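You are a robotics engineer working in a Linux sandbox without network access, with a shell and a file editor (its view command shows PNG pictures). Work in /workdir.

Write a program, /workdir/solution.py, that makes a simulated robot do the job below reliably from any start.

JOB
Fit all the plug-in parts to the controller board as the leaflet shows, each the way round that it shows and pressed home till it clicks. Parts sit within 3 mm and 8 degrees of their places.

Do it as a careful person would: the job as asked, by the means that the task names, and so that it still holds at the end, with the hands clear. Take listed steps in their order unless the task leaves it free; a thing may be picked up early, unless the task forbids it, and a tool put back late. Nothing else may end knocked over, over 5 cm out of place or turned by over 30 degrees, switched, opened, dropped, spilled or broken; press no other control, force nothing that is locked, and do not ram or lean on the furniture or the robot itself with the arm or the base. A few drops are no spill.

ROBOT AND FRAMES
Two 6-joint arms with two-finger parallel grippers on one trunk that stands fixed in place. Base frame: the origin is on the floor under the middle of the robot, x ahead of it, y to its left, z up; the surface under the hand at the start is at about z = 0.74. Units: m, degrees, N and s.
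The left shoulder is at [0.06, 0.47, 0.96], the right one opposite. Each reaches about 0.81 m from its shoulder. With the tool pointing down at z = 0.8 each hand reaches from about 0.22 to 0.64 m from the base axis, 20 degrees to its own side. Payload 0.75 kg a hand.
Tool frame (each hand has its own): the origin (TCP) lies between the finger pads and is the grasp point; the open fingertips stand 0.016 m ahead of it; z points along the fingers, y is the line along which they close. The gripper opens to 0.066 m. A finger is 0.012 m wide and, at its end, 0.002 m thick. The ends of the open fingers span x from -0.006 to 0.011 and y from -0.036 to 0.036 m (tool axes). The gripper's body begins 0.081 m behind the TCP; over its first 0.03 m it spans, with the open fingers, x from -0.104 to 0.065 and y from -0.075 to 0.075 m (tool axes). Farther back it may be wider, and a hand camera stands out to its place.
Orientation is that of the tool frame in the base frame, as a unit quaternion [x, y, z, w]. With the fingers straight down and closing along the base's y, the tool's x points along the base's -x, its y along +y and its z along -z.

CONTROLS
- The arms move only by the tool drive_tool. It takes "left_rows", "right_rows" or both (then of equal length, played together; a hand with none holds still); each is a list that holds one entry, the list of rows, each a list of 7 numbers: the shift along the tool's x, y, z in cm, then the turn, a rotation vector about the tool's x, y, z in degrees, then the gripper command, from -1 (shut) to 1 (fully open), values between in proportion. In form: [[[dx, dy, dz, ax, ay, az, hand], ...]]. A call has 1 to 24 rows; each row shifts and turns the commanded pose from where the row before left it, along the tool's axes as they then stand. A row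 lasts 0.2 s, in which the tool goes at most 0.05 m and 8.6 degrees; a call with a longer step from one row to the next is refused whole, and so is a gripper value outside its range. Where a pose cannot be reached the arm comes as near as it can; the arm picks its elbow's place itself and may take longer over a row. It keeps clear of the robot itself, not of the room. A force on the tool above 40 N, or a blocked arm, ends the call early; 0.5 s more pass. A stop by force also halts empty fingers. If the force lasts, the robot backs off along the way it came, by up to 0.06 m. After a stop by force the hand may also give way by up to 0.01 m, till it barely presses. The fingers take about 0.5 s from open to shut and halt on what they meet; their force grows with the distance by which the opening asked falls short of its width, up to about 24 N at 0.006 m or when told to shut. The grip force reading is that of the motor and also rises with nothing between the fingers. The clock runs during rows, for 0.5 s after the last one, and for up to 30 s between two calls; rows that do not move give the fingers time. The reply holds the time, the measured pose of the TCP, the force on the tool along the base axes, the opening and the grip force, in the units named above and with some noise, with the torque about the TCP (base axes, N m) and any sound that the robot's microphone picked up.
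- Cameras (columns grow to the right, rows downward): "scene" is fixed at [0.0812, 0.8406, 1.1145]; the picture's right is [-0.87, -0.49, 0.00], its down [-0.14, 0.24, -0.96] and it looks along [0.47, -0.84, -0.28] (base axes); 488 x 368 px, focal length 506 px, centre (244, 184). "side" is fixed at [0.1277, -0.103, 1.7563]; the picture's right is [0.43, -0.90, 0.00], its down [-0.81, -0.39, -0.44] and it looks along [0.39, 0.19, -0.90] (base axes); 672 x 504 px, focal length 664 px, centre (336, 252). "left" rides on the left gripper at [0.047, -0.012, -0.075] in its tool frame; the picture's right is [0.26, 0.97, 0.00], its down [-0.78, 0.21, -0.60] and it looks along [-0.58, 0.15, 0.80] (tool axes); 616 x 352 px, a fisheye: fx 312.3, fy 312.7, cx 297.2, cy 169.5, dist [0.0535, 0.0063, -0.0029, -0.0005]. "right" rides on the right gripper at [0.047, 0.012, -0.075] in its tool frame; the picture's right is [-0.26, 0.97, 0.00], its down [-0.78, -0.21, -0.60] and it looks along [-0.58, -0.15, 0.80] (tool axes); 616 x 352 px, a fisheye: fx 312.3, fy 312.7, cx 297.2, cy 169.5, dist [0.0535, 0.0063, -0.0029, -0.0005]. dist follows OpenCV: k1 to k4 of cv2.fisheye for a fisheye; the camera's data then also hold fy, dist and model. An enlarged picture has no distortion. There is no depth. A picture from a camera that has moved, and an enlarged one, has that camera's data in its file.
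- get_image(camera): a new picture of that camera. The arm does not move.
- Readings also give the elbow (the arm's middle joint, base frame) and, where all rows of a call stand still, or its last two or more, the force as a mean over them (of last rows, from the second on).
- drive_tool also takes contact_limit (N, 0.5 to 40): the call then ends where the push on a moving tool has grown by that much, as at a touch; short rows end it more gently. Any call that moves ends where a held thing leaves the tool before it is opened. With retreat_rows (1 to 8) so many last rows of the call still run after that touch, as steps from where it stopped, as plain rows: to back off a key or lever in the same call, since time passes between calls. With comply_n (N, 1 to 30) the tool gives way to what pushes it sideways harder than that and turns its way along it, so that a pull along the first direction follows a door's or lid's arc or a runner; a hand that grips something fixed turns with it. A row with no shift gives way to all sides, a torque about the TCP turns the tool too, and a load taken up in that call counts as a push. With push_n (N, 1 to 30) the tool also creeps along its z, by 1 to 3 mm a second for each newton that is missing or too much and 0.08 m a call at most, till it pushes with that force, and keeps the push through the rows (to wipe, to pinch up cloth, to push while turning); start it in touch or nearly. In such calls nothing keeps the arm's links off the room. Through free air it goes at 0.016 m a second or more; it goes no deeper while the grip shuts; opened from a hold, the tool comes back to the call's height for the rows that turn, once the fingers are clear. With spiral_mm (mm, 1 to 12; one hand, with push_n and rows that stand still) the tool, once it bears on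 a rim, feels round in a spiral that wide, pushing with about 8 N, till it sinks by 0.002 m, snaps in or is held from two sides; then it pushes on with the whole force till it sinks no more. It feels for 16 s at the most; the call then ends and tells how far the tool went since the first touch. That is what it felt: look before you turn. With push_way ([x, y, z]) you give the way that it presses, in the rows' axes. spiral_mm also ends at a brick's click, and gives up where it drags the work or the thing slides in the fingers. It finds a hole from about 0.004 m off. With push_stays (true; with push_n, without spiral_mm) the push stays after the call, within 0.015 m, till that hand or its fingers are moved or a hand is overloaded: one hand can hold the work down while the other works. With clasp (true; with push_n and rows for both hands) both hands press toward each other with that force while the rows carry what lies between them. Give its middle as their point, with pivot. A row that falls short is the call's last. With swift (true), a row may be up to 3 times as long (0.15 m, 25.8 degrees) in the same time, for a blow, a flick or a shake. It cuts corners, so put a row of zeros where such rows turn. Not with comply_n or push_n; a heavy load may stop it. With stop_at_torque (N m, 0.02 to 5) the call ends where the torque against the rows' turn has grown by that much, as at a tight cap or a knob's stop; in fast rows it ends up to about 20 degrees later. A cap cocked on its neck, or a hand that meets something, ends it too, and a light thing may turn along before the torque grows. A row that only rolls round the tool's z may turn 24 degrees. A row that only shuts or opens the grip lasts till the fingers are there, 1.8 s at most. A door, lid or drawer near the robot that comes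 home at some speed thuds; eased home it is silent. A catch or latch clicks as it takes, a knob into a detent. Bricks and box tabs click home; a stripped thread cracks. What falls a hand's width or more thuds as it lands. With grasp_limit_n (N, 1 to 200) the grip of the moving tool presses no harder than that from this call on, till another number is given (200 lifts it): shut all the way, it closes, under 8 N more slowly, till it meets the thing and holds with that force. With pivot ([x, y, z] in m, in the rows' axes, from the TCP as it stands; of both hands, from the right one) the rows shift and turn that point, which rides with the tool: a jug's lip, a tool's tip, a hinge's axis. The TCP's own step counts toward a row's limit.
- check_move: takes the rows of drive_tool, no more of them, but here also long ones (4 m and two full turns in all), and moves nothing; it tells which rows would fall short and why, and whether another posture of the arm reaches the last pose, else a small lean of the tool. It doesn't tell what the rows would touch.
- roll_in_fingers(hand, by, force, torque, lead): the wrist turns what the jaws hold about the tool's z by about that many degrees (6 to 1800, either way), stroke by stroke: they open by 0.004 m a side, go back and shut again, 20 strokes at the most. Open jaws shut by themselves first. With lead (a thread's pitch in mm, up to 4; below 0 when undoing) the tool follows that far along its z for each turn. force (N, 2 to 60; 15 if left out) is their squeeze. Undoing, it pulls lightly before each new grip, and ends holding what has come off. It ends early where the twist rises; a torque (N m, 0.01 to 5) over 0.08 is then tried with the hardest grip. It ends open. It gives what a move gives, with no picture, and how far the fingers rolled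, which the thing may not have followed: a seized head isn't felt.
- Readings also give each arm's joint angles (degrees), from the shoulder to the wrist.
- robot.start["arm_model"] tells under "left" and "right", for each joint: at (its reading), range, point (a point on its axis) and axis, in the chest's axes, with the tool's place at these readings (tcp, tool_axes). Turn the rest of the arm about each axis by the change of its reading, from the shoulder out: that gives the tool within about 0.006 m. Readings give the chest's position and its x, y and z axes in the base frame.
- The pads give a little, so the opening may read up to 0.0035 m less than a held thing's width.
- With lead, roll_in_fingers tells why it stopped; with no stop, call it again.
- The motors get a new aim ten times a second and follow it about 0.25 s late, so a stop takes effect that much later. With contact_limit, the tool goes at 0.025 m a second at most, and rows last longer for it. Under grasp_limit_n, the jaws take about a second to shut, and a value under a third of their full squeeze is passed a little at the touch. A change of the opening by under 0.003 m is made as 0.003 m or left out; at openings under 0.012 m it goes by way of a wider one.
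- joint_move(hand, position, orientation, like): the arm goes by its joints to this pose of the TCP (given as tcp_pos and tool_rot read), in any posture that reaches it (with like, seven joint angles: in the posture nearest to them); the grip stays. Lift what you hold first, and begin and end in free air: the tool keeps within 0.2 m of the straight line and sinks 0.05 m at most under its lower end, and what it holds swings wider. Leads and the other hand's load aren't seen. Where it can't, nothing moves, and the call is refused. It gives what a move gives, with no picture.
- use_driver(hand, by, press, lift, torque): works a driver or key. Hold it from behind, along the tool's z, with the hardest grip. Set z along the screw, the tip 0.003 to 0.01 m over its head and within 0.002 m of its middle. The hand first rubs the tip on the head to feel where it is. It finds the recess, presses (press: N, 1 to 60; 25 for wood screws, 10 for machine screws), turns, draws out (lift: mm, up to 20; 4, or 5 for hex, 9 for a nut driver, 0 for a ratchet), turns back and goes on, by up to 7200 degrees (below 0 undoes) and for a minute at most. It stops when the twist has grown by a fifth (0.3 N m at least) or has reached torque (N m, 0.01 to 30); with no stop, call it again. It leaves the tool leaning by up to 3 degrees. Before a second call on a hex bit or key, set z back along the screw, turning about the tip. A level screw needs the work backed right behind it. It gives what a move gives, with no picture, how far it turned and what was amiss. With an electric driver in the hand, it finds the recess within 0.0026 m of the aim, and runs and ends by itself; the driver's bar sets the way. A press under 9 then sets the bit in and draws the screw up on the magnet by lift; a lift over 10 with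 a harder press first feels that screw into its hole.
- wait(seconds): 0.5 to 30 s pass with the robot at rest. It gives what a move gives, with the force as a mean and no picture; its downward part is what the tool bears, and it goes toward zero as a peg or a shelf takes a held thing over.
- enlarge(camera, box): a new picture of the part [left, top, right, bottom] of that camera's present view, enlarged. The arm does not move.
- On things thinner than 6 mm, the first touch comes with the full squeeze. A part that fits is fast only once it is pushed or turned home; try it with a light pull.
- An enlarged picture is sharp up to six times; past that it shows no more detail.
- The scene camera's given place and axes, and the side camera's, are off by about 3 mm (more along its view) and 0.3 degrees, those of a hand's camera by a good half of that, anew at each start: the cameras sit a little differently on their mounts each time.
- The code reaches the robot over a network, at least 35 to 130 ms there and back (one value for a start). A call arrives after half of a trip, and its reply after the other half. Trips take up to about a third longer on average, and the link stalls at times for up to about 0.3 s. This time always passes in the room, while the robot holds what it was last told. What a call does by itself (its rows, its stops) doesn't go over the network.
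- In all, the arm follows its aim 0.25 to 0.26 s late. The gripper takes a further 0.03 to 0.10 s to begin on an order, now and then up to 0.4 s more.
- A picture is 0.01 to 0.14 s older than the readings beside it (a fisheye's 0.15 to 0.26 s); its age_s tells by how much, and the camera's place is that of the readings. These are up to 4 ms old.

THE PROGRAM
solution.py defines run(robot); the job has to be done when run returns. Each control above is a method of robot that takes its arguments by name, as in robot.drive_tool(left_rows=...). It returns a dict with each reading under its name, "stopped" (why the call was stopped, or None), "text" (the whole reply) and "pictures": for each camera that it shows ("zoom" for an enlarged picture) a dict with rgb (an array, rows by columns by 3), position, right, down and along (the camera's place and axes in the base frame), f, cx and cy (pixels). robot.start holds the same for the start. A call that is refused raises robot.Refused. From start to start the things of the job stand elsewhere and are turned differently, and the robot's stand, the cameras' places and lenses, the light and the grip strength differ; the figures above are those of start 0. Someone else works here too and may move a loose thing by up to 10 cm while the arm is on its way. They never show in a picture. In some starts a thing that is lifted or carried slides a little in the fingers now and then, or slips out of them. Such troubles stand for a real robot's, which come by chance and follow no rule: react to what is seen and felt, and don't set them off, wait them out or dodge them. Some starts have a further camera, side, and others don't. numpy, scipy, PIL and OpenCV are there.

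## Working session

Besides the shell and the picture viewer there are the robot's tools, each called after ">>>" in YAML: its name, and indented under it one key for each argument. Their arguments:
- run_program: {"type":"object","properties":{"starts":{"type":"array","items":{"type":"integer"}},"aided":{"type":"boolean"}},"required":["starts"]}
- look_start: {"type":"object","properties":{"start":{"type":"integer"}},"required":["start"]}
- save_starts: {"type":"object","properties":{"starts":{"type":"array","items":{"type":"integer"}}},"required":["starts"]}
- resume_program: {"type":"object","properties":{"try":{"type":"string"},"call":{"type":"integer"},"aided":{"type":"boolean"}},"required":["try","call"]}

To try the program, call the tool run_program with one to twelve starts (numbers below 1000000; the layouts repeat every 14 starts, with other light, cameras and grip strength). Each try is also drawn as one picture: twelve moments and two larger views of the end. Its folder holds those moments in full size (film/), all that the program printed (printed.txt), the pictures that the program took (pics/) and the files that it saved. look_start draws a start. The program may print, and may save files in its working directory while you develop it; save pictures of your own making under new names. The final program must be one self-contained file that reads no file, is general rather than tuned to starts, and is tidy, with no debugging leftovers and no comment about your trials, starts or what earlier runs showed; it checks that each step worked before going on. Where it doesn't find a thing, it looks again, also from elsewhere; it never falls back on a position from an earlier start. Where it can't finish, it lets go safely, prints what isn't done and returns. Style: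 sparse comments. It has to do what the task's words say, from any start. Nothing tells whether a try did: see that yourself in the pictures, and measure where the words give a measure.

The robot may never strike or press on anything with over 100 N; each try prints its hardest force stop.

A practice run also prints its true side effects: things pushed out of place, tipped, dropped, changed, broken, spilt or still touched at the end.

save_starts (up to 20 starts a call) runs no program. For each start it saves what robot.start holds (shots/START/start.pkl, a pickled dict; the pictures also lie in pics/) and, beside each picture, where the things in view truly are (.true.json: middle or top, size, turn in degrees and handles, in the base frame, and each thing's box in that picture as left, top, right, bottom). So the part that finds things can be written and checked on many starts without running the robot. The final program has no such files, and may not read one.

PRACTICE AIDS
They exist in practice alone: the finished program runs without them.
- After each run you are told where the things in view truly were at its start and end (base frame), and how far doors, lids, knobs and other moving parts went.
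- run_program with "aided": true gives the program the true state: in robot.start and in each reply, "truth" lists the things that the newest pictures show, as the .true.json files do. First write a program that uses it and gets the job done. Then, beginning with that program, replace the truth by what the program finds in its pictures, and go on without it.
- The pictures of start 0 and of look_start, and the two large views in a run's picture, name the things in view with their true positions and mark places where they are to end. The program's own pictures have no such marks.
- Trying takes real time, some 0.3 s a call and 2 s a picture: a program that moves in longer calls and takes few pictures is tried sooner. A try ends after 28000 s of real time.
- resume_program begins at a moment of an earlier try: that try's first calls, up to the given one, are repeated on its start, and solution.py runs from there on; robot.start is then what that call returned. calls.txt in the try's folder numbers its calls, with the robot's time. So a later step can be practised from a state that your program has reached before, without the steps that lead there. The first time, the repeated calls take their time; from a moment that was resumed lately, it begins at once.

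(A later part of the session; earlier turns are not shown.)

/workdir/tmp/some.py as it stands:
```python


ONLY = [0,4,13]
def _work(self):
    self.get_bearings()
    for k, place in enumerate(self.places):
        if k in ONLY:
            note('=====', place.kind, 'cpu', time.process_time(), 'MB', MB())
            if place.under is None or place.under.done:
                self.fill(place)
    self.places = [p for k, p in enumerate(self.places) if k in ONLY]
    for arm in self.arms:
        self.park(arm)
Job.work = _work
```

```bash
cd /workdir; cat src/table.py src/search.py
```

```text
# ---------------------------------------------------------------- what lies on the table

def plan_view(view, middle, cells, pitch, z):
    """The picture as if seen from above: grid points, their colours and which of them are seen."""
    steps = np.arange(-cells, cells) * pitch
    pts = np.stack(np.meshgrid(middle[0] + steps, middle[1] + steps, [z], indexing='ij'), -1)[:, :, 0]
    uv = view.project(pts)
    level = int(np.clip(np.log2(view.f * pitch / np.linalg.norm(view.eye - middle)), 0, 3))
    return pts, view.sample(uv, level), view.inside(uv)


def board_guesses(view, middle):
    """Poses of the board whose colours, seen from above, match the picture best."""
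    pitch, weights = 0.003, np.array([1, 1, 0.2], np.float32)
    pts, rgb, seen = plan_view(view, middle, 120, pitch, MAT_TOP + PCB / 1000)
    mat = PAINT_TINT[PAINT_NAMES.index('mat')]
    picture = np.where(seen[..., None], tint(rgb), mat) * weights
    x, y = combinations(*[np.arange(-46, 47) * pitch] * 2)
    depth = BOARD.hits(100 * Z, np.stack([x, y, 0 * x - 100], 1))
    model = (np.where(np.isfinite(depth.min(1))[:, None], PAINT_TINT[BOARD.paint[depth.argmin(1)]], mat) * weights).reshape(93, 93, 3)
    found = []
    for yaw in range(0, 360, 4):
        turned = cv2.warpAffine(model, cv2.getRotationMatrix2D((46, 46), yaw, 1), (93, 93), borderMode=cv2.BORDER_REPLICATE)
        _, score, _, (j, i) = cv2.minMaxLoc(cv2.matchTemplate(picture, turned, cv2.TM_CCOEFF_NORMED))
        found.append((score, frame(rz(yaw * RAD), [*pts[i + 46, j + 46, :2], MAT_TOP])))
    best = max(found, key=lambda f: f[0])[1]
    return best, best @ frame(rz(np.pi))


def square(n):
    return np.ones((n, n), np.uint8)


def patches(mask):
    """The connected patches of a mask, as arrays of cells."""
    _, labels, stats, _ = cv2.connectedComponentsWithStats(mask.astype(np.uint8))
    return [np.argwhere(labels[i:i + h, j:j + w] == k) + [i, j] for k, (j, i, w, h, _) in enumerate(stats) if k]


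def peaks(signs, least):
    cells = np.argwhere((signs == cv2.dilate(signs, square(17))) & (signs > least))
    return cells[np.argsort(-signs[tuple(cells.T)])]


def strays(view, kind, things):
    """Points over the board, the first of the things, whose colour suits that kind of part better than what should be there."""
    board = things[0][1]
    pts, rgb, seen = plan_view(view, apply(board, BOARD.middle), 100, 0.0014, MAT_TOP + 0.03)
    depth, paint = np.full(seen.shape, np.inf), np.full(seen.shape, PAINT_NAMES.index('mat'))
    for shape, T in things:
        hits = shape.hits(apply(inv(T), view.eye), (pts - view.eye).reshape(-1, 3) @ T[:3, :3]).reshape(*seen.shape, -1)
        paint, depth = np.where(hits.min(2) < depth, shape.paint[hits.argmin(2)], paint), np.minimum(hits.min(2), depth)
    tints = tint(rgb)
    known = np.max([cv2.dilate(np.uint8(paint == p), square(3)) * likeness(tints, p) for p in np.unique(paint)], 0)
    like = np.max([likeness(tints, p) for p in set(SHAPES[kind].paint[:None if kind in GREY_PARTS else 1])], 0)
    near = cv2.dilate(np.uint8(np.isfinite(depth)), square(31))
    signs = cv2.GaussianBlur(np.float32(near * seen * ramp(4 * (like - known))), (0, 0), 3)
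    return [(signs[i, j], pts[i, j]) for i, j in peaks(signs, 0.2)]


GREY_PARTS = {'heat sink': (1, -0.3), 'regulator': (0.8, 0.9), 'knob': (-0.1, 1)}


class Chart:
    """The table from above, mm by mm, put together from the hands' pictures."""
    HUES = np.array([PAINT_NAMES.index(p) for p in (*DRIVER_PAINTS, 'teal', 'orange', 'green', 'pink', 'metal', 'wood', 'mat')])
    BLACK, GREY, PINK, WOOD, MAT, BARE = (PAINT_NAMES.index(p) for p in ('black', 'metal', 'pink', 'wood', 'mat', 'table'))

    def __init__(self, board):
        self.board = board
        self.tints = np.zeros((*Heights.CELLS, 3), np.float16)
        self.rough, self.merit = np.zeros((*Heights.CELLS, 2), np.float16), np.zeros(Heights.CELLS, np.float16)

    @staticmethod
    def points(cells):
        return np.concatenate([cells / 1000 + Heights.ORIGIN, np.full((len(cells), 1), MAT_TOP)], 1)

    def add(self, view, point, reach, anew=False):
        """Chart a picture where it has the best view so far or, anew, wherever it has a fair one."""
        n = int(reach * 1000)
        i, j = np.clip(Heights.cells(point), n, Heights.CELLS - n)
        pts, rgb, seen = plan_view(view, self.points(np.array([[i, j]]))[0], n, 0.001, MAT_TOP)
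        way = view.eye - pts
        seen &= ~BOARD_ROOM.hides(apply(inv(self.board), view.eye), apply(inv(self.board), pts.reshape(-1, 3))).reshape(seen.shape)
        tints = tint(rgb)
        steep = np.minimum(np.abs(np.stack(np.gradient(tints[..., 2]), -1)), 0.2)
        rough = cv2.blur(steep * cv2.erode(seen.astype(np.uint8), square(5))[..., None], (5, 5))
        merit = seen * way[..., 2] ** 2 / dot(way, way) ** 1.25
        window = np.s_[i - n:i + n, j - n:j + n]
        use = seen & (units(way)[..., 2] > 0.55) if anew else merit > self.merit[window]
        for layer, values in ((self.tints, tints), (self.rough, rough), (self.merit, merit)):
            layer[window][use] = values[use]

    @staticmethod
    def shadow(seen):
        """The cells that a sighted part covers in its last picture."""
        hull, view = apply(seen.pose, SHAPES[seen.kind].hull), seen.views[-1]
        pts = view.ground(view.project(np.concatenate([hull + 0.004 * way for way in (X, Y, -X, -Y)])), MAT_TOP)
        return cv2.fillConvexPoly(np.zeros(Heights.CELLS, np.uint8), cv2.convexHull(np.stack(Heights.cells(pts)[::-1], 1)), 1) > 0

    def ground_at(self, point):
        return min(self.ground[Heights.cells(point)], MAT_TOP)

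    def hue_off(self, paint):
        return np.hypot(*np.moveaxis(self.tints[..., :2] - PAINT_TINT[paint, :2], -1, 0))

    def lay_out(self):
        """Find the mat, and the leaflet that leans behind it."""
        plain = cv2.morphologyEx(((self.hue_off(self.MAT) < 0.06) & (self.merit > 0)).astype(np.uint8), cv2.MORPH_OPEN, square(15))
        cells = [p for p in patches(plain) if len(p) > 8000]
        if not cells:
            raise Setback('the mat was not found')
        centre, size, angle = cv2.minAreaRect(np.concatenate(cells))
        quarter = round(angle / 90)
        self.mat = frame(rz((angle - 90 * quarter) * RAD), self.points(np.array([centre]))[0])
        self.half = np.roll(size, quarter) / 2000 + 0.004
        self.slab = Solid([box(0, 0, -12, *(self.half * 2000), -1, 'mat')])
        x, y = self.half[0] + np.arange(8, 100) / 1000, np.arange(-360, 360) / 1000
        strip = Heights.cells(apply(self.mat, np.stack(combinations(x, y, 0.0), 1)).reshape(len(x), -1, 3))
        light = np.float32(self.tints[strip][..., 2])
        row = np.median((light[4:] - light[:-4])[:, 210:-210], axis=1).argmax()
        printed = np.float32(self.rough[strip][row:row + 45].max(2) > 0.025).mean(0)
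        starts = y[:-429]
        start = starts[np.argmax(np.convolve(np.minimum(printed, 0.12), np.ones(430) / 430, 'valid') - 0.5 * (starts + 0.215) ** 2)]
        self.leaflet = x[row] + 0.006, start - 0.01, start + 0.44
        i, j = np.indices(Heights.CELLS, np.float32) / 1000
        x, y = (np.float32(k[0]) * i + np.float32(k[1]) * j + np.float32(k @ [*Heights.ORIGIN, 0, 1]) for k in inv(self.mat)[:2])
        self.beyond = np.maximum(np.abs(x) - self.half[0], np.abs(y) - self.half[1]).astype(np.float16)
        behind = x - self.leaflet[0]
        wide = np.maximum(self.leaflet[1] - y, y - self.leaflet[2])
        self.ground = np.where(self.beyond < 0, MAT_TOP, TABLE + np.clip(1.9 * behind, 0, 0.27) * (wide < 0)).astype(np.float32)
        self.open = ((behind < -0.009) | (wide > 0.2 * behind)) & (np.abs(x + 0.05) < 0.27) & (np.abs(y) < 0.53)
        self.ends = np.abs(y) - self.half[1] > np.abs(x) - self.half[0]
        self.label = (np.abs(x + self.half[0] - 0.016) < 0.014) & (np.abs(y) < 0.086)

    def sort_out(self):
        """Tell what stands out from the ground: cloths, and small things by their paints."""
        on_mat, rim = self.beyond < -0.007, np.abs(self.beyond - 0.001) < 0.008
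        light, tinted = self.tints[..., 2], self.hue_off(self.BARE)
        rough = np.where(rim, np.where(self.ends, self.rough[..., 0], self.rough[..., 1]) > 0.026,
                         np.hypot(self.rough[..., 0], self.rough[..., 1]) > 0.052)
        self.cloth = np.zeros(Heights.CELLS, np.uint8)
        for cells in patches(cv2.morphologyEx(np.uint8(self.open & (self.beyond > 0.004) & (tinted > 0.2)), cv2.MORPH_OPEN, square(5))):
            self.cloth[tuple(cells.T)] = len(cells) > 2200
        self.cloth = cv2.morphologyEx(self.cloth, cv2.MORPH_CLOSE, square(21))
        odd = np.where(on_mat, self.hue_off(self.MAT) > 0.1, tinted > 0.12) | rough | (light < 4.2)
        odd &= self.open & (self.merit > 0) & (cv2.dilate(self.cloth, square(9)) == 0)
        far = self.tints[odd][:, None, :2] - PAINT_TINT[self.HUES, :2]
        paint = self.HUES[dot(far, far).argmin(1)]
        dark = light[odd] < 4.45
        grey = np.isin(paint, (self.GREY, self.WOOD, self.MAT))
        paint[grey] = np.where(((rim > rough) | self.label)[odd] & ~dark, self.BARE, np.where(dark, self.BLACK, self.GREY))[grey]
        self.paint = np.full(Heights.CELLS, self.BARE, np.uint8)
        self.paint[odd] = paint
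        self.paint[cv2.morphologyEx(np.uint8(self.paint != self.BARE), cv2.MORPH_OPEN, square(3)) == 0] = self.BARE

    def spots(self, kind):
        """Where a part of that kind may lie, with the strength of the signs, best first."""
        weights = np.zeros(len(PAINTS), np.float32)
        if kind in GREY_PARTS:
            weights[self.HUES] = -1.2
            weights[[self.GREY, self.BLACK]] = GREY_PARTS[kind]
        else:
            far = PAINT_TINT[self.HUES[:7], :2] - PAINT_TINT[SHAPES[kind].paint[0], :2]
            weights[self.HUES[:7]] = np.exp(-dot(far, far) / 0.28 ** 2)
            weights[self.BLACK] = -0.5 if 'fuse' in kind else 0.2
        signs = cv2.GaussianBlur(weights[self.paint], (0, 0), 300 * min(SHAPES[kind].size.max(), 0.03))
        cells = peaks(signs, 0.04)
        points = self.points(cells)
        points[:, 2] = np.minimum(self.ground[tuple(cells.T)], MAT_TOP) + 0.007
        return list(zip(signs[tuple(cells.T)], points))

    def heights(self, daring=0, without=False):
        """Ground, cloths and loose things; these as big as they may be (0), as they likely are (1), or as they surely are (2)."""
        things = np.uint8((self.paint != self.BARE) > without) | (self.paint == self.PINK)
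        things = cv2.morphologyEx(cv2.morphologyEx(things, cv2.MORPH_CLOSE, square(3)), cv2.MORPH_OPEN, square(7))
        dome = np.minimum(0.0015 * cv2.distanceTransform(self.cloth, cv2.DIST_L2, 3), 0.08)
        return Heights(self.ground + dome + cv2.erode(things, square((3, 5, 9)[daring])) * np.float32((0.02, 0.0095, 0.005)[daring]))


# ---------------------------------------------------------------- finding a part's pose from scratch

def facing(d):
    """Camera axes that look along d."""
    right = unit(np.cross(d, Z if abs(d[2]) < 0.9 else X))
    return np.stack([right, np.cross(d, right), d], 1)


def paint_odds(tints, paint):
    ground = np.max([likeness(tints, PAINT_NAMES.index(n)) for n in ('mat', 'table', 'wood')], 0)
    like = likeness(tints, paint)
    return like / (like + 0.7 * ground + 0.1)


def body_points(shape, eye, pitch):
    """Seen surface points with their paints, and points of a ring around the silhouette."""
    R = facing(unit(shape.middle - eye))
    n = int((np.linalg.norm(shape.size) * 0.55 + 0.003) / pitch)
    grid = np.stack(np.meshgrid(np.arange(-n, n + 1), np.arange(-n, n + 1)), -1) * pitch
    pts = (shape.middle + grid @ R[:, :2].T).reshape(-1, 3)
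    depth = shape.hits(eye, pts - eye)
    first, hit = depth.argmin(1), np.isfinite(depth.min(1))
    mask = hit.reshape(grid.shape[:2]).astype(np.uint8)
    away = cv2.distanceTransform(1 - mask, cv2.DIST_L2, 3).ravel() * pitch
    ring = (away > 0.0013) & (away < 0.0013 + 1.3 * pitch)
    return eye + (pts[hit] - eye) * depth.min(1)[hit, None], shape.paint[first[hit]], pts[ring]


class Finder:
    """Outlines of a shape from all sides, to be tried against a picture."""
    SIDES, TURNS, SCALE, SIZE, RANGE = 260, 30, 1500, 144, 0.13

    def __init__(self, shape):
        self.shape = shape
        self.paints = sorted(set(shape.paint))
        self.main = shape.paint[0]
        rng = np.random.default_rng(0)
        index, axes = [], []
        for i in range(self.SIDES):
            h = 1 - (2 * i + 1) / self.SIDES
            R = facing(np.array([np.sqrt(1 - h * h) * np.cos(i * 2.39996), np.sqrt(1 - h * h) * np.sin(i * 2.39996), h]))
            eye = shape.middle - self.RANGE * R[:, 2]

            def flat(p):
                c = (p - eye) @ R
                return (c[:, 0] + 1j * c[:, 1]) / c[:, 2] * self.RANGE * self.SCALE

            o = shape.outline(eye, 0.0012)
            pick = self.choose(o['weight'], 72)
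            edge = flat(o['pts'][pick])
            run = flat(o['pts'][pick] + 1e-4 * units(shape.e1 - shape.e0)[o['e'][pick]]) - edge
            body, paint, ring = body_points(shape, eye, 0.0013)
            pick = rng.permutation(len(body))[np.arange(44) % len(body)]
            ring = ring[self.choose(np.ones(len(ring)), 24)]
            spots = np.concatenate([edge, flat(body[pick]), flat(ring)])
            for k in range(self.TURNS):
                a = 2 * np.pi * k / self.TURNS
                layer = np.concatenate([np.round((np.angle(run) + a + np.pi / 2) / np.pi * 8) % 8,
                                        8 + np.searchsorted(self.paints, paint[pick]), np.full(24, 8 + len(self.paints))])
                z = spots * np.exp(1j * a) + (1 + 1j) * self.SIZE / 2
                index.append(((layer * self.SIZE + np.round(z.imag)) * self.SIZE + np.round(z.real)).astype(np.int32))
                axes.append(rz(a) @ R.T)
        self.index, self.axes = np.array(index), np.array(axes, np.float32)
        self.nearest = KDTree(self.axes.reshape(-1, 9))

    @staticmethod
    def choose(weights, n):
        total = np.cumsum(weights)
        return np.searchsorted(total, (np.arange(n) + 0.5) / n * total[-1])

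    def guesses(self, view, point, axes):
        """The score and the middle of a part near the point, for each of these orientations."""
        eye = view.eye
        R = facing(unit(point - eye))
        grid = (np.stack(np.meshgrid(np.arange(self.SIZE), np.arange(self.SIZE)), -1) - self.SIZE / 2) / self.SCALE
        uv = view.project(point + grid @ R[:, :2].T)
        level = int(np.clip(np.log2(view.f / np.linalg.norm(point - eye) / self.SCALE), 0, 3))
        rgb = view.sample(uv, level)
        seen = view.inside(uv)
        gx, gy = cv2.Sobel(rgb, -1, 1, 0) / 4, cv2.Sobel(rgb, -1, 0, 1) / 4
        xx, xy, yy = dot(gx, gx), dot(gx, gy), dot(gy, gy)
        jump = (xx + yy) / (rgb.mean(2) + 50) ** 2
        jump, angle = seen * jump / (jump + 0.15 ** 2), 0.5 * np.arctan2(2 * xy, xx - yy)
        layers = [cv2.GaussianBlur(cv2.dilate((jump * np.cos(angle - k * np.pi / 8) ** 8).astype(np.float32),
                                              np.ones((3, 3))), (0, 0), 0.8) for k in range(8)]
        tints = tint(rgb)
        layers += [np.where(seen, paint_odds(tints, p), 0.4) for p in self.paints]
        layers.append(1 - layers[8 + self.paints.index(self.main)])
        flat = (np.clip(layers, 0, 1) * 255).astype(np.uint8).ravel()
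        moves = np.array([(x, y) for x in range(-12, 13, 2) for y in range(-12, 13, 2) if x * x + y * y <= 150])
        table = np.stack([np.roll(flat, -(y * self.SIZE + x)) for x, y in moves], 1)
        score = np.concatenate([table[self.index[k:k + 500]].sum(1, dtype=np.uint16) for k in range(0, len(self.index), 500)])
        score = score[self.nearest.query((R.T @ axes).reshape(-1, 9))[1]]
        return score.max(1) / 255 / self.index.shape[1], point + moves[score.argmax(1)] / self.SCALE @ R[:, :2].T


finder_of = lru_cache(2)(lambda kind: Finder(SHAPES[kind]))


def colour_match(view, shape, T, others):
    """How well the paints of the shape at T agree with the picture, inside and around it, and over what area (mm2)."""
    body, paint, ring = body_points(shape, apply(inv(T), view.eye), 0.001)
    body, ring = apply(T, body), apply(T, ring)
    uv, around = view.project(body), view.project(ring)
    ok, free = view.inside(uv) & in_sight(view.eye, body, others), view.inside(around) & in_sight(view.eye, ring, others)
    if ok.sum() < 10 or free.sum() < 5:
        return 0.0, 1
    inner = np.maximum(paint_odds(tint(view.sample(uv[ok][None], 1)[0]), paint[ok]), 0.45 * (paint[ok] == METAL)).mean()
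    leak = paint_odds(tint(view.sample(around[free][None], 1)[0]), shape.paint[0]).mean()
    return inner - 0.6 * leak, ok.sum()


LEVEL = np.diag([.004, .004, .0005, .3 * RAD, .3 * RAD, 12 * RAD])


def across(ray, shift, turn):
    """A spread for one picture, which tells little about depth."""
    spread = loose(shift, turn)
    spread[:3, :3] = facing(unit(ray)) * [shift, shift, 1e-4]
    return spread


class Sighting:
    """A part's pose as some pictures show it; score tells how well it fits, evidence how much of them it explains."""

    def __init__(self, views, kind, T, spread, others=(), levels=(3, 2, 2, 1, 1), count=160):
        self.views, self.kind, self.others, self.spread = views, kind, others, spread
        self.pose, self.edges, length, _ = fit_pose(views, SHAPES[kind], T, spread, levels, others, count)
        colours, areas = np.transpose([colour_match(view, SHAPES[kind], self.pose, others) for view in views])
        self.score = self.edges + 0.5 * np.average(colours, weights=areas)
        self.evidence = (self.edges - 0.2) * length + 0.15 * (colours - 0.35) @ areas
        self.evidence += 0.12 * abs(self.evidence) * (spread is LEVEL)

    @property
    def middle(self):
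        return apply(self.pose, SHAPES[self.kind].middle)

    def refined(self):
        return Sighting(self.views, self.kind, self.pose, self.spread, self.others, (1, 1, 0), 400)

    def unless(self, rival, margin):
        return rival if rival.evidence > self.evidence + margin * abs(self.evidence) else self

    def or_turned(self, margin=0.0):
        """This sighting, or the part another way round if that explains more."""
        shape = SHAPES[self.kind]
        turns = [R for R in Rotation.create_group('O').as_matrix() if np.abs(np.log(np.abs(R) @ shape.bulk / shape.bulk)).max() < 0.29]
        tried = [Sighting(self.views, self.kind, self.pose @ frame(R, shape.centre - R @ shape.centre), self.spread, self.others, (2, 2, 1))
                 for R in turns if np.trace(R) < 2.9]
        return self.unless(best_of(tried, 2), margin)


def best_of(sightings, n):
    return max((s.refined() for s in sorted(sightings, key=lambda s: -s.evidence)[:n]), key=lambda s: s.evidence)


def unlike(axes, ranking, n):
    """The n best orientations that differ clearly from each other, a half turn aside."""
    used = []
    while len(used) < n:
        used.append(ranking.argmax())
        alike = (axes * axes[used[-1]]).sum(1)
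        ranking = np.where(np.abs(alike[:, 0] + alike[:, 1]) + alike[:, 2] > 1 + 2 * np.cos(22 * RAD), -1, ranking)
    return used


def locate(views, kind, point, floor, others=()):
    """The best pose of any for a part that lies near the point, level on a floor of that height or any other way."""
    shape, finder = SHAPES[kind], finder_of(kind)
    eyes = np.array([view.eye for view in views])
    axes = facing(unit(point - eyes[0])) @ finder.axes
    scores, middles = map(np.array, zip(*(finder.guesses(view, point, axes) for view in views)))
    rays, tried = units(middles - eyes[:, None]), []

    def attempt(R, middle, spread):
        tried.append(Sighting(views, kind, frame(R, middle - R @ shape.middle), spread, others, (2, 2, 1, 1)))

    level, upright = np.abs(axes[:, 2]).max(1) > np.cos(11 * RAD), axes[:, 2, 2] > 0.5
    for i in unlike(axes, scores.sum(0) * (level & upright), 2) + unlike(axes, scores.sum(0) * (level & ~upright), 4):
        k = np.abs(axes[i, 2]).argmax()
        R = rot(rotvec(axes[i]))
        R = rot(cross(R[:, k] * np.sign(R[2, k]), Z)) @ R
        spots = eyes + rays[:, i] * ((floor + ((shape.middle - shape.hull) @ R[2]).max() - eyes[:, 2]) / rays[:, i, 2])[:, None]
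        for spot in spots if np.ptp(spots, axis=0).max() > 0.003 else [spots.mean(0)]:
            attempt(R, spot, LEVEL)
    for i in unlike(axes, scores.sum(0), 4):
        across = np.eye(3) - rays[:, i, :, None] * rays[:, i, None]
        attempt(rot(rotvec(axes[i])), np.linalg.solve(across.sum(0) + 1e-3 * np.eye(3), dot(across, eyes[:, None]).sum(0) + 1e-3 * point),
                loose(0.004, 12))
    return best_of(tried, 4).or_turned()
```

```bash
cd /workdir; cat exp/devlog.py exp/some.py; sed -n 1,110p src/vision.py
```

```text
import pickle, time, traceback, os
np.set_printoptions(precision=2, suppress=True, linewidth=200)
LOG, OUT, NOW = [], open('out.txt', 'w', buffering=1), [0.0]
NAME = {id(BOARD): 'board', **{id(s): k for k, s in SHAPES.items()}}
f1 = lambda a: ' '.join('%.1f' % x for x in a)
def out(*a): OUT.write('%6.1f ' % NOW[0] + ' '.join('%.2f' % x if isinstance(x, (float, np.floating)) else str(x) for x in a) + '\n')
def rel(S, T): D = inv(S) @ T; return f1(np.concatenate([D[:3, 3] * 1e3, rotvec(D) / RAD]))
def dump(d):
    with open('log.pk', 'ab') as f: pickle.dump(d, f)
def trace(tag, view, items=(), *notes, **more):
    NOW.append(0); out('#%d' % (len(NOW) - 2), tag, view.arm.name, *notes)
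    rgb = view.raw
    dump(dict(kind='pic', tag=tag, jpg=cv2.imencode('.jpg', rgb, [1, 95])[1], f=view.f, c=view.centre, pose=view.pose.copy(), tool=view.arm.pose,
              width=view.arm.width, arm=view.arm.name, items=[(NAME.get(id(s)), T) for s, T in items], t=NOW[0], notes=notes, **more))
_read = Arm.read
def _r(s, reply):
    _read(s, reply); NOW[0] = reply['time']
    if reply.get('stopped') or reply.get('heard'): out('!!', s.name, reply.get('heard'), (reply.get('stopped') or '')[:150])
    extra = ' | '.join(l for l in reply['text'].split('\n') if l and 'joints allow' not in l and not l.startswith(('time', 'left_', 'right_', 'chest', 'heard', 'truth')))
    if extra and not reply.get('stopped') and extra[:25] not in TEXTS[-1:]: TEXTS.append(extra[:25]); out('TEXT', s.name, extra[:300])
TEXTS = []
Arm.read = _r
_vinit = View.__init__
def _v(s, rgb, *a): _vinit(s, rgb, *a); s.raw = rgb
View.__init__ = _v
note = out
def _radial(s, v):
    o = unit((s.goal - s.arm.chain.shoulder) * (X + Y)); return np.array([o, np.cross(Z, o), Z]) @ np.array(v) * 1e3
Press.radial = _radial
_trace = trace
def trace(tag, views, *a, **k):
    for v in views if isinstance(views, list) else [views]: _trace(tag, v, *a, **k)
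import resource
MB = lambda: resource.getrusage(resource.RUSAGE_SELF).ru_maxrss // 1024
_run = run
def run(robot):
    try: _run(robot)
    except Exception: out(traceback.format_exc()); print(traceback.format_exc()[-600:])
    out('END cpu', time.process_time(), 'MB', MB())
Job.PATIENCE = 6
WALL, T0, LIMIT = {}, time.time(), 150 * 60
class Overtime(BaseException): pass
_call = Arm.call
def _c(s, control, **k):
    if time.time() - T0 > LIMIT: raise Overtime()
    t, t0 = time.time(), NOW[0]
    r = _call(s, control, **k)
    w = WALL.setdefault(control, [0, 0.0]); w[0] += 1; w[1] += time.time() - t
    return r
Arm.call = _c
_survey = Workplace.survey
def _s(s, *a):
    p = getattr(s, 'place', None)
    if p is not None:
        p.surveys = getattr(p, 'surveys', 0) + 1
        if p.surveys > 1: raise Missing('dev: not found')
    out('SURVEY'); _survey(s, *a)
Workplace.survey = _s
_fill = Job.fill
def _f(s, place):
    t, w = NOW[0], time.time()
    place.rounds = getattr(place, 'rounds', 0) + 1
    if place.rounds > 1 and not place.filled: return
    _fill(s, place)
    out('RESULT', s.places.index(place), place.kind, 'done' if place.done else 'FAILED ' + place.trouble, 'clicked', place.clicked, 'fail', place.failures, 'regrip', place.regrips, 'pokes', place.pokes, 'sim', int(NOW[0] - t), 'wall', int(time.time() - w))
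Job.fill = _f
_run2 = run
def run(robot):
    try: _run2(robot)
    except Overtime: out('OVERTIME')
    out('WALL', int(time.time() - T0), {k: (n, int(t)) for k, (n, t) in WALL.items()})


ONLY = %s
def _work(self):
    self.get_bearings()
    for k, place in enumerate(self.places):
        if k in ONLY:
            note('=====', place.kind, 'cpu', time.process_time(), 'MB', MB())
            if place.under is None or place.under.done:
                self.fill(place)
    self.places = [p for k, p in enumerate(self.places) if k in ONLY]
    for arm in self.arms:
        self.park(arm)
Job.work = _work


# ---------------------------------------------------------------- solids and pictures

# colour, how far the hue may stray, how far the brightness may stray
PAINTS = {
    'black': ((46, 47, 48), 0.14, 0.45), 'white': ((195, 196, 192), 0.10, 0.45), 'grey': ((120, 120, 125), 0.12, 0.5),
    'metal': ((150, 153, 156), 0.17, 1.0), 'gold': ((115, 97, 48), 0.33, 0.8), 'red': ((165, 48, 45), 0.28, 0.55),
    'purple': ((97, 61, 139), 0.19, 0.6), 'blue': ((49, 94, 180), 0.2, 0.6), 'yellow': ((197, 168, 49), 0.2, 0.6),
    'teal': ((46, 124, 127), 0.17, 0.55), 'orange': ((200, 114, 49), 0.22, 0.55), 'green': ((63, 142, 85), 0.17, 0.55),
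    'pcb': ((48, 90, 60), 0.20, 0.5), 'pink': ((172, 142, 152), 0.10, 0.5), 'slate': ((62, 62, 66), 0.14, 0.5),
    'hole': ((14, 14, 15), 0.2, 0.4), 'mat': ((85, 111, 127), 0.07, 0.42), 'table': ((180, 181, 180), 0.06, 0.38),
    'wood': ((165, 135, 92), 0.10, 0.45),
}
PAINT_NAMES = list(PAINTS)
METAL = PAINT_NAMES.index('metal')


def tint(rgb):
    """Two hue values and a log brightness for each colour."""
    rgb = np.asarray(rgb, np.float32)
    r, g, b = rgb[..., 0], rgb[..., 1], rgb[..., 2]
    m = (r + g + b) / 3 + 22
    return np.stack([(r - g) * 0.707 / m, (r + g - 2 * b) * 0.408 / m, np.log(m)], -1)


PAINT_TINT = tint([p[0] for p in PAINTS.values()])
PAINT_SPREAD = np.array([(p[1], p[1], p[2]) for p in PAINTS.values()], np.float32)


def likeness(tints, paint):
    d = (tints - PAINT_TINT[paint]) / PAINT_SPREAD[paint]
    return np.exp(-0.5 * (d[..., 0] ** 2 + d[..., 1] ** 2 + d[..., 2] ** 2))


def exposure(rgb):
    """Gains that bring the mat, or else the board or the table, to its known colour."""
    some = rgb[::6, ::6].reshape(-1, 3)
    tints = tint(some)
    for name, share, darkest in (('mat', 0.05, 60), ('pcb', 0.08, 45), ('table', 0.15, 120)):
        like = (np.linalg.norm(tints[:, :2] - PAINT_TINT[PAINT_NAMES.index(name), :2], axis=1) < 0.08) & (some[:, 1] > darkest)
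        if like.mean() > share:
            return np.float32(PAINTS[name][0] / np.median(some[like], 0))
    return np.ones(3, np.float32)


def box(x, y, z0, sx, sy, z1, paint, bevel=0.0, weight=1.0):
    return (x - sx / 2, y - sy / 2, z0), (x + sx / 2, y + sy / 2, z1), paint, False, bevel, weight


def disc(x, y, z0, size, z1, paint, bevel=0.0, weight=1.0):
    return (x - size / 2, y - size / 2, z0), (x + size / 2, y + size / 2, z1), paint, True, bevel, weight


class Solid:
    """A rigid thing of upright boxes and cylinders, given in mm."""

    def __init__(self, solids):
        self.lo = np.array([s[0] for s in solids]) / 1000
        self.hi = np.array([s[1] for s in solids]) / 1000
        self.round = np.array([s[3] for s in solids])
        self.middle = (self.lo.min(0) + self.hi.max(0)) / 2
        self.size = self.hi.max(0) - self.lo.min(0)

    def corners(self, i):
        lo, hi = self.lo[i], self.hi[i]
        if not self.round[i]:
            return np.stack(combinations(*zip(lo, hi)), 1)
        a, z = combinations(np.arange(12) * 30 * RAD, (lo[2], hi[2]))
        return np.stack([np.cos(a), np.sin(a), 0 * a], 1) * (hi - lo) / 2 + (hi + lo) / 2 * (X + Y) + np.outer(z, Z)

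    def hits(self, eye, rays):
        """For each ray and solid, where the ray enters (in ray lengths); inf for a miss."""
        rays = np.where(np.abs(rays) < 1e-9, 1e-9, rays).astype(np.float32)
        near, far = [], []
        for k in range(3):
            a = np.outer(1 / rays[:, k], (self.lo[:, k] - eye[k]).astype(np.float32))
            b = np.outer(1 / rays[:, k], (self.hi[:, k] - eye[k]).astype(np.float32))
            near.append(np.minimum(a, b))
            far.append(np.maximum(a, b))
        if self.round.any():
            c = ((self.lo + self.hi) / 2 - eye)[self.round, :2]
            radius = (self.hi - self.lo)[self.round, 0] / 2
            aa = dot(rays[:, :2], rays[:, :2])[:, None]
            t = rays[:, :2] @ c.T / aa
            left = t * t - (dot(c, c) - radius ** 2) / aa
            near[0][:, self.round] = np.where(left > 0, t - np.sqrt(np.abs(left)), np.inf)
            far[0][:, self.round] = t + np.sqrt(np.abs(left))
        enter = np.maximum(np.maximum(near[0], near[1]), near[2])
        return np.where((enter <= np.minimum(np.minimum(far[0], far[1]), far[2])) & (enter > 0), enter, np.inf)

    def hides(self, eye, pts):
        return self.hits(eye, pts - eye).min(1) < 1


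class Shape(Solid):
    """A solid with its paints and edges."""

    def __init__(self, solids):
        super().__init__(solids)
        self.paint = np.array([PAINT_NAMES.index(s[2]) for s in solids])
        self.trust = np.array([s[5] for s in solids])
        edges = [e + (i,) for i, s in enumerate(solids) for e in self.edges_of(i, s[4] / 1000)]
        self.e0, self.e1, self.na, self.nb, self.bevel, self.kind, self.solid = map(np.array, zip(*edges))
        self.length = np.linalg.norm(self.e1 - self.e0, axis=1)
        self.hull = np.concatenate([self.corners(i) for i in range(len(solids))])
        self.centre = np.average((self.lo + self.hi) / 2, 0, np.prod(self.hi - self.lo, 1))
        self.bulk = self.hi[0] - self.lo[0] if np.ptp(self.hi[0] - self.lo[0]) < 0.015 and self.hi[0, 2] - self.lo[0, 2] > 0.01 else self.size

    def edges_of(self, i, r):
```

```bash
cd /workdir; sed -n 110,300p src/vision.py; cat sub.py lint.py tmp/sm.sh tmp/l2.sh
```

```text
    def edges_of(self, i, r):
        """Ends, the normals of both faces, the rounding and the kind (0 corner, 1 print, 2 flank of a cylinder)."""
        lo, hi = self.lo[i], self.hi[i]
        mid, half = (lo + hi) / 2, (hi - lo) / 2 - r
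        flat = (hi - lo) < 1e-4
        kind = int(flat.any())
        if self.round[i]:
            ring = [np.array([np.cos(a), np.sin(a), 0]) for a in np.linspace(0, 2 * np.pi, 21)]
            for s in (np.sign(mid[2]),) if kind else (1, -1):
                c = mid + s * half[2] * Z
                for a, b in zip(ring, ring[1:]):
                    yield c + a * half[0] * 1.008, c + b * half[0] * 1.008, s * Z, unit(a + b), r, kind
                if not kind:
                    yield c, 2 * mid - c, X, -X, half[0] + r, 2
            return
        for k in np.flatnonzero(~flat):
            a, b = sorted(np.delete(np.arange(3), k), key=lambda j: not flat[j])
            for sa in (np.sign(mid[a]) or 1,) if kind else (1, -1):
                for sb in (1, -1):
                    na, nb, run = sa * np.eye(3)[a], sb * np.eye(3)[b], half * np.eye(3)[k]
                    c = mid + half * (na + nb)
                    yield c - run, c + run, na, nb, r, kind

    def edge_points(self, eye, e, t):
        """The seen point at the fraction t of each edge e, the way out of the solid there, and the faces on both sides."""
        run = self.e1[e] - self.e0[e]
        core = self.e0[e] + t[:, None] * run
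        fa, fb = dot(self.na[e], eye - core), dot(self.nb[e], eye - core)
        kind = self.kind[e]
        crease = (fa > 0) & (fb > 0) & (kind == 0)
        out = units(cross(run, core - eye))
        hint = np.where((kind == 1)[:, None], self.nb[e], self.na[e] + self.nb[e])
        out *= np.where(dot(out, hint) < 0, -1, 1)[:, None]
        pts = core + self.bevel[e][:, None] * np.where(crease[:, None], units(hint), out)
        faces = np.stack([self.na[e], self.nb[e]], 1) * np.stack([fa > 0, fb > 0], 1)[..., None] * (kind == 0)[:, None, None]
        swap = np.where(crease, dot(self.nb[e], out) < dot(self.na[e], out), fb > 0)
        faces[swap] = faces[swap, ::-1]
        return pts, out, crease, faces, np.where(kind == 1, fa > 0, (fa > 0) | (fb > 0) | (kind == 2))

    def outline(self, eye, spacing, up=0 * Z, keep=None):
        """Points on the edges seen from eye, with the paints inside and outside (-1: unknown). Metal gleams where it faces up."""
        n = np.maximum(self.length / spacing, 0)
        count = np.floor(np.cumsum(n) + 0.5).astype(int)
        count = np.diff(count, prepend=0)
        e = np.repeat(np.arange(len(n)), count)
        t = (np.arange(len(e)) - np.repeat(np.cumsum(count) - count, count) + 0.5) / count[e]
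        pts, out, crease, faces, ok = self.edge_points(eye, e, t)
        if keep is not None:
            ok &= keep(pts)
        e, pts, out, crease, faces = e[ok], pts[ok], out[ok], crease[ok], faces[ok]
        depth = self.hits(eye, pts + 6e-5 * out - eye)
        depth[np.arange(len(e)), self.solid[e]] = np.inf
        first = depth.argmin(1)
        reach = depth[np.arange(len(e)), first]
        ok = reach > 1 - 3e-4 / np.linalg.norm(pts - eye, axis=1)
        inner = self.paint[self.solid[e]]
        outer = np.where(crease, inner, np.where(np.isfinite(reach), self.paint[first], -1))
        lit = faces @ up > 0.6
        gleam = (inner == METAL) * (1 * lit[:, 0] - lit[:, 1])
        weight = self.trust[self.solid[e]] * np.where(gleam, 1.0, np.where((inner == outer) | (inner == METAL) & up.any(), 0.35, 1.0))
        found = dict(e=e, pts=pts, out=out, inner=inner, outer=outer, weight=weight, gleam=gleam)
        return {k: v[ok] for k, v in found.items()}


class View:
    """A pinhole picture with its camera's pose."""

    def __init__(self, rgb, f, cx, cy, pose):
        gains = exposure(rgb)
        self.rgb, self.cast = rgb * gains[1], gains / gains[1]
        self.f, self.centre, self.pose = f, np.array([cx, cy]), pose
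        self.levels = [self.rgb]
        self.seen, self.sky = None, 0

    @property
    def eye(self):
        return self.pose[:3, 3]

    def level(self, k):
        while len(self.levels) <= k:
            self.levels.append(cv2.pyrDown(self.levels[-1]))
        return self.levels[k]

    def pixels(self, cam_pts):
        return self.centre + self.f * cam_pts[..., :2] / np.maximum(cam_pts[..., 2:], 1e-3)

    def project(self, pts):
        return self.pixels(apply(inv(self.pose), pts))

    def rays(self, uv):
        d = (np.asarray(uv, float) - self.centre) / self.f
        return np.concatenate([d, np.ones(d.shape[:-1] + (1,))], -1) @ self.pose[:3, :3].T

    def ground(self, uv, z):
        d = self.rays(uv)
        return self.eye + d * ((z - self.eye[2]) / d[..., 2])[..., None]

    def inside(self, uv, border=4):
        h, w = self.rgb.shape[:2]
        ok = (uv[..., 0] > border) & (uv[..., 1] > border) & (uv[..., 0] < w - border) & (uv[..., 1] < h - border)
        if self.seen is not None:
            ok &= self.seen[np.clip(uv[..., 1], 0, h - 1).astype(int), np.clip(uv[..., 0], 0, w - 1).astype(int)] > 0
        return ok

    def sample(self, uv, level=0):
        uv = (uv / 2 ** level).astype(np.float32)
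        return cv2.remap(self.level(level), uv[..., 0], uv[..., 1], cv2.INTER_LINEAR, borderMode=cv2.BORDER_REPLICATE)


REACH = 9


def in_sight(eye, pts, others):
    ok = np.ones(len(pts), bool)
    for other, U in others:
        ok &= ~other.hides(apply(inv(U), eye), apply(inv(U), pts))
    return ok


def edge_evidence(view, shape, T, level, others, count):
    """How well the picture shows each edge point of the shape, at each offset (pixels) across the edge."""
    C = inv(view.pose) @ T
    eye = inv(C)[:3, 3]
    span = np.linalg.norm(eye - shape.middle)
    spacing = max(np.sum(np.sort(shape.size)[1:]) * 5 / count, 3 * span / view.f) if shape.size.max() < 0.1 else \
        max(5e-4, span * 3200 / view.f / count)
    o = shape.outline(eye, spacing, view.sky * T[2, :3], lambda p: view.inside(view.pixels(apply(C, p))))
    ok = in_sight(view.eye, apply(T, o['pts'] + 4e-4 * o['out']), others)
    if ok.sum() < 12:
        return None
    o = {k: v[ok] for k, v in o.items()}
    cam = apply(C, o['pts'])
    uv = view.pixels(cam)
    run = view.pixels(cam + 1e-4 * units(shape.e1 - shape.e0)[o['e']] @ C[:3, :3].T) - uv
    weight = o['weight'] * np.clip(np.linalg.norm(run, axis=1) * cam[:, 2] / view.f / 1e-4 * 1.2, 0, 1)
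    run = units(run)
    normal = np.stack([run[:, 1], -run[:, 0]], 1)
    normal *= np.sign(dot(normal, view.pixels(cam + 1e-4 * o['out'] @ C[:3, :3].T) - uv))[:, None]
    step = 2 ** level
    line = uv[:, None] + normal[:, None] * (step * np.arange(-REACH - 2, REACH + 3))[None, :, None]
    along = max(step, 2) * run[:, None]
    rgb = (view.sample(line, level) + view.sample(line + along, level) + view.sample(line - along, level)) / 3
    jump = np.linalg.norm(rgb[:, 3:-1] - rgb[:, 1:-3], axis=2) / (rgb[:, 2:-2].mean(2) + 50)
    tints = tint(rgb)
    inner, outer = o['inner'][:, None], o['outer'][:, None]
    fits = 0.08 + likeness(tints[:, :-4], inner)
    beyond = np.where(outer < 0, 1.15 - likeness(tints[:, 4:], inner) * (inner != METAL) * 0.8, 0.15 + likeness(tints[:, 4:], np.maximum(outer, 0)))
    a, b, c = jump[:, :-2], jump[:, 1:-1], jump[:, 2:]
    peak = (b >= a) & (b > c)
    offset = step * (np.arange(-REACH + 1, REACH) + np.where(peak, 0.5 * (a - c) / np.minimum(a - 2 * b + c, -1e-6), 0))
    contrary = o['gleam'][:, None] * (tints[:, 4:-2, 2] - tints[:, 2:-4, 2]) > 0
    strength = peak * b * b / (b * b + 0.12 ** 2) * np.sqrt(fits * beyond)[:, 1:-1] * np.where(contrary, 0.3, 1)
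    grad = (np.concatenate([normal, -dot(normal, cam[:, :2] / cam[:, 2:])[:, None]], 1) * view.f / cam[:, 2:]) @ view.pose[:3, :3].T
    J = np.concatenate([grad, cross(apply(T, o['pts']) - apply(T, shape.middle), grad)], 1)
    return J, offset, strength, weight, weight * spacing * 1000


def fit_pose(views, shape, T, spread, levels, others=(), count=260):
    """Refine the pose T, whose likely error (shift, turn; base axes) the columns of spread span.

    Gives the pose, how well its edges show, their length in the pictures (mm) and the covariance."""
    prior, stiff = T, np.linalg.inv(spread @ spread.T)
    for level in levels:
        found = [e for view in views if (e := edge_evidence(view, shape, T, level, others, count))]
        if not found:
            return T, 0.0, 0.0, spread @ spread.T
        J, offset, strength, weight, length = map(np.concatenate, zip(*found))
        step, pivot = 2 ** level, apply(T, shape.middle)
        off = np.concatenate([pivot - apply(prior, shape.middle), rotvec(T[:3, :3] @ prior[:3, :3].T)])
        d = np.zeros(6)
        for width in (4.0, 3.0, 2.0, 1.4, 1.0, 0.8) if level else (3.0, 2.0, 1.3, 0.9, 0.7, 0.7):
            vote = strength ** 2 * np.exp(-0.5 * ((offset - (J @ d)[:, None]) / (width * step)) ** 2)
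            total = vote.sum(1)
            w = weight * total / (total + 0.08) / (2.0 * step * max(width, 1)) ** 2
            H = (J.T * w) @ J + stiff
            d = np.linalg.solve(H, (J.T * w) @ ((vote * offset).sum(1) / (total + 1e-9)) - stiff @ off)
        T = twist(d, pivot) @ T
    shown = (strength * np.exp(-0.5 * ((offset - (J @ d)[:, None]) / (1.1 * max(step, 1.5))) ** 2)).max(1)
    return T, np.average(shown, weights=length), length.sum(), np.linalg.inv(H)


def loose(shift, turn):
    return np.diag(np.concatenate([np.ones(3) * shift, np.ones(3) * turn * RAD]))
def sub(f,a,b,n=1):
    f='/workdir/src/%s.py'%f if '/' not in f and '.' not in f else f
    s=open(f).read(); assert s.count(a)>=1,(f,a); assert n==0 or s.count(a)==1,('many',f,a); open(f,'w').write(s.replace(a,b))
import symtable,builtins,ast,sys
src=open('/workdir/solution.py').read(); t=symtable.symtable(src,'s','exec')
top={s.get_name() for s in t.get_symbols() if s.is_assigned() or s.is_imported() or s.is_namespace()}|set(dir(builtins))
used=set()
def walk(t):
    for s in t.get_symbols():
        if s.is_global() and s.is_referenced():
            used.add(s.get_name())
            if s.get_name() not in top: print('undefined',s.get_name(),'in',t.get_name())
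        if t.get_type()=='function' and s.is_local() and not s.is_referenced() and not s.is_parameter() and s.get_name()!='_' and not s.is_cell() if hasattr(s,'is_cell') else False: print('unused local',s.get_name(),t.get_name())
    for c in t.get_children(): walk(c)
walk(t)
tree=ast.parse(src); attrs={n.attr for n in ast.walk(tree) if isinstance(n,ast.Attribute) and isinstance(n.ctx,ast.Load)}; names={n.id for n in ast.walk(tree) if isinstance(n,ast.Name) and isinstance(n.ctx,ast.Load)}
print('unused:',sorted(n for n in top-set(dir(builtins))-names if n!='run'),[n.name for c in ast.walk(tree) if isinstance(c,ast.ClassDef) for n in c.body if isinstance(n,ast.FunctionDef) and n.name not in attrs and n.name[:2]!='__'],
  sorted({n.attr for n in ast.walk(tree) if isinstance(n,ast.Attribute) and isinstance(n.ctx,ast.Store)}-attrs))
#!/bin/bash
# sm.sh NNN: summary per start
for r in /workdir/runs/$1_*; do echo "== ${r##*/} $(grep -E '^ *[0-9.]+ (WALL|END)' $r/out.txt | cut -c8-48 | tr '\n' ' ')"
awk '/SETBACK/{sub(/.*SETBACK /,""); s=s "," substr($0,1,22)} /RESULT/{k=$3; d=($0~/ done /)?"":"FAIL "; match($0,/regrip [0-9]+/); rg=substr($0,RSTART+7,RLENGTH-7); match($0,/pokes [0-9]+/); pk=substr($0,RSTART+6,RLENGTH-6); match($0,/sim [0-9]+/); sm=substr($0,RSTART+4,RLENGTH-4); c=($0~/clicked True/)?"":"nc "; if (d!=""||s!="") printf("\n  %s@%d %s%s%ss r%s p%s%s\n",k,$1,d,c,sm,rg,pk,s); else printf("%s:%s%s%s%s ",k,c,sm,rg>0?"r"rg:"",pk>0?"p"pk:""); s=""} /FELL|thud|Traceback|OVERTIME|UNSEEN/{s=s "," $2 $3 $4} END{print s}' $r/out.txt | grep -v '^$' | cut -c1-${2:-230}; done
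#!/bin/bash
# l2.sh run from to [max] [exclude]
/workdir/tmp/lg.sh $1 $2 $3 100000 "  down|view|slip|stops so far: [0-9]+$|${5:-^$}" | sed -E 's/ to [-0-9. ]+bias/ b/; s/ rot [-0-9. ]+sh/ sh/; s/ up [-0-9. ]+q/ q/; s/ w [0-9.]+$//; s/-0\.0/0/g; s/ 0\.0/ 0/g; s/^ *([0-9]+)\.[0-9]/\1/' | awk '{$1=$1};1' | cut -c1-135 | head -${4:-80}
```

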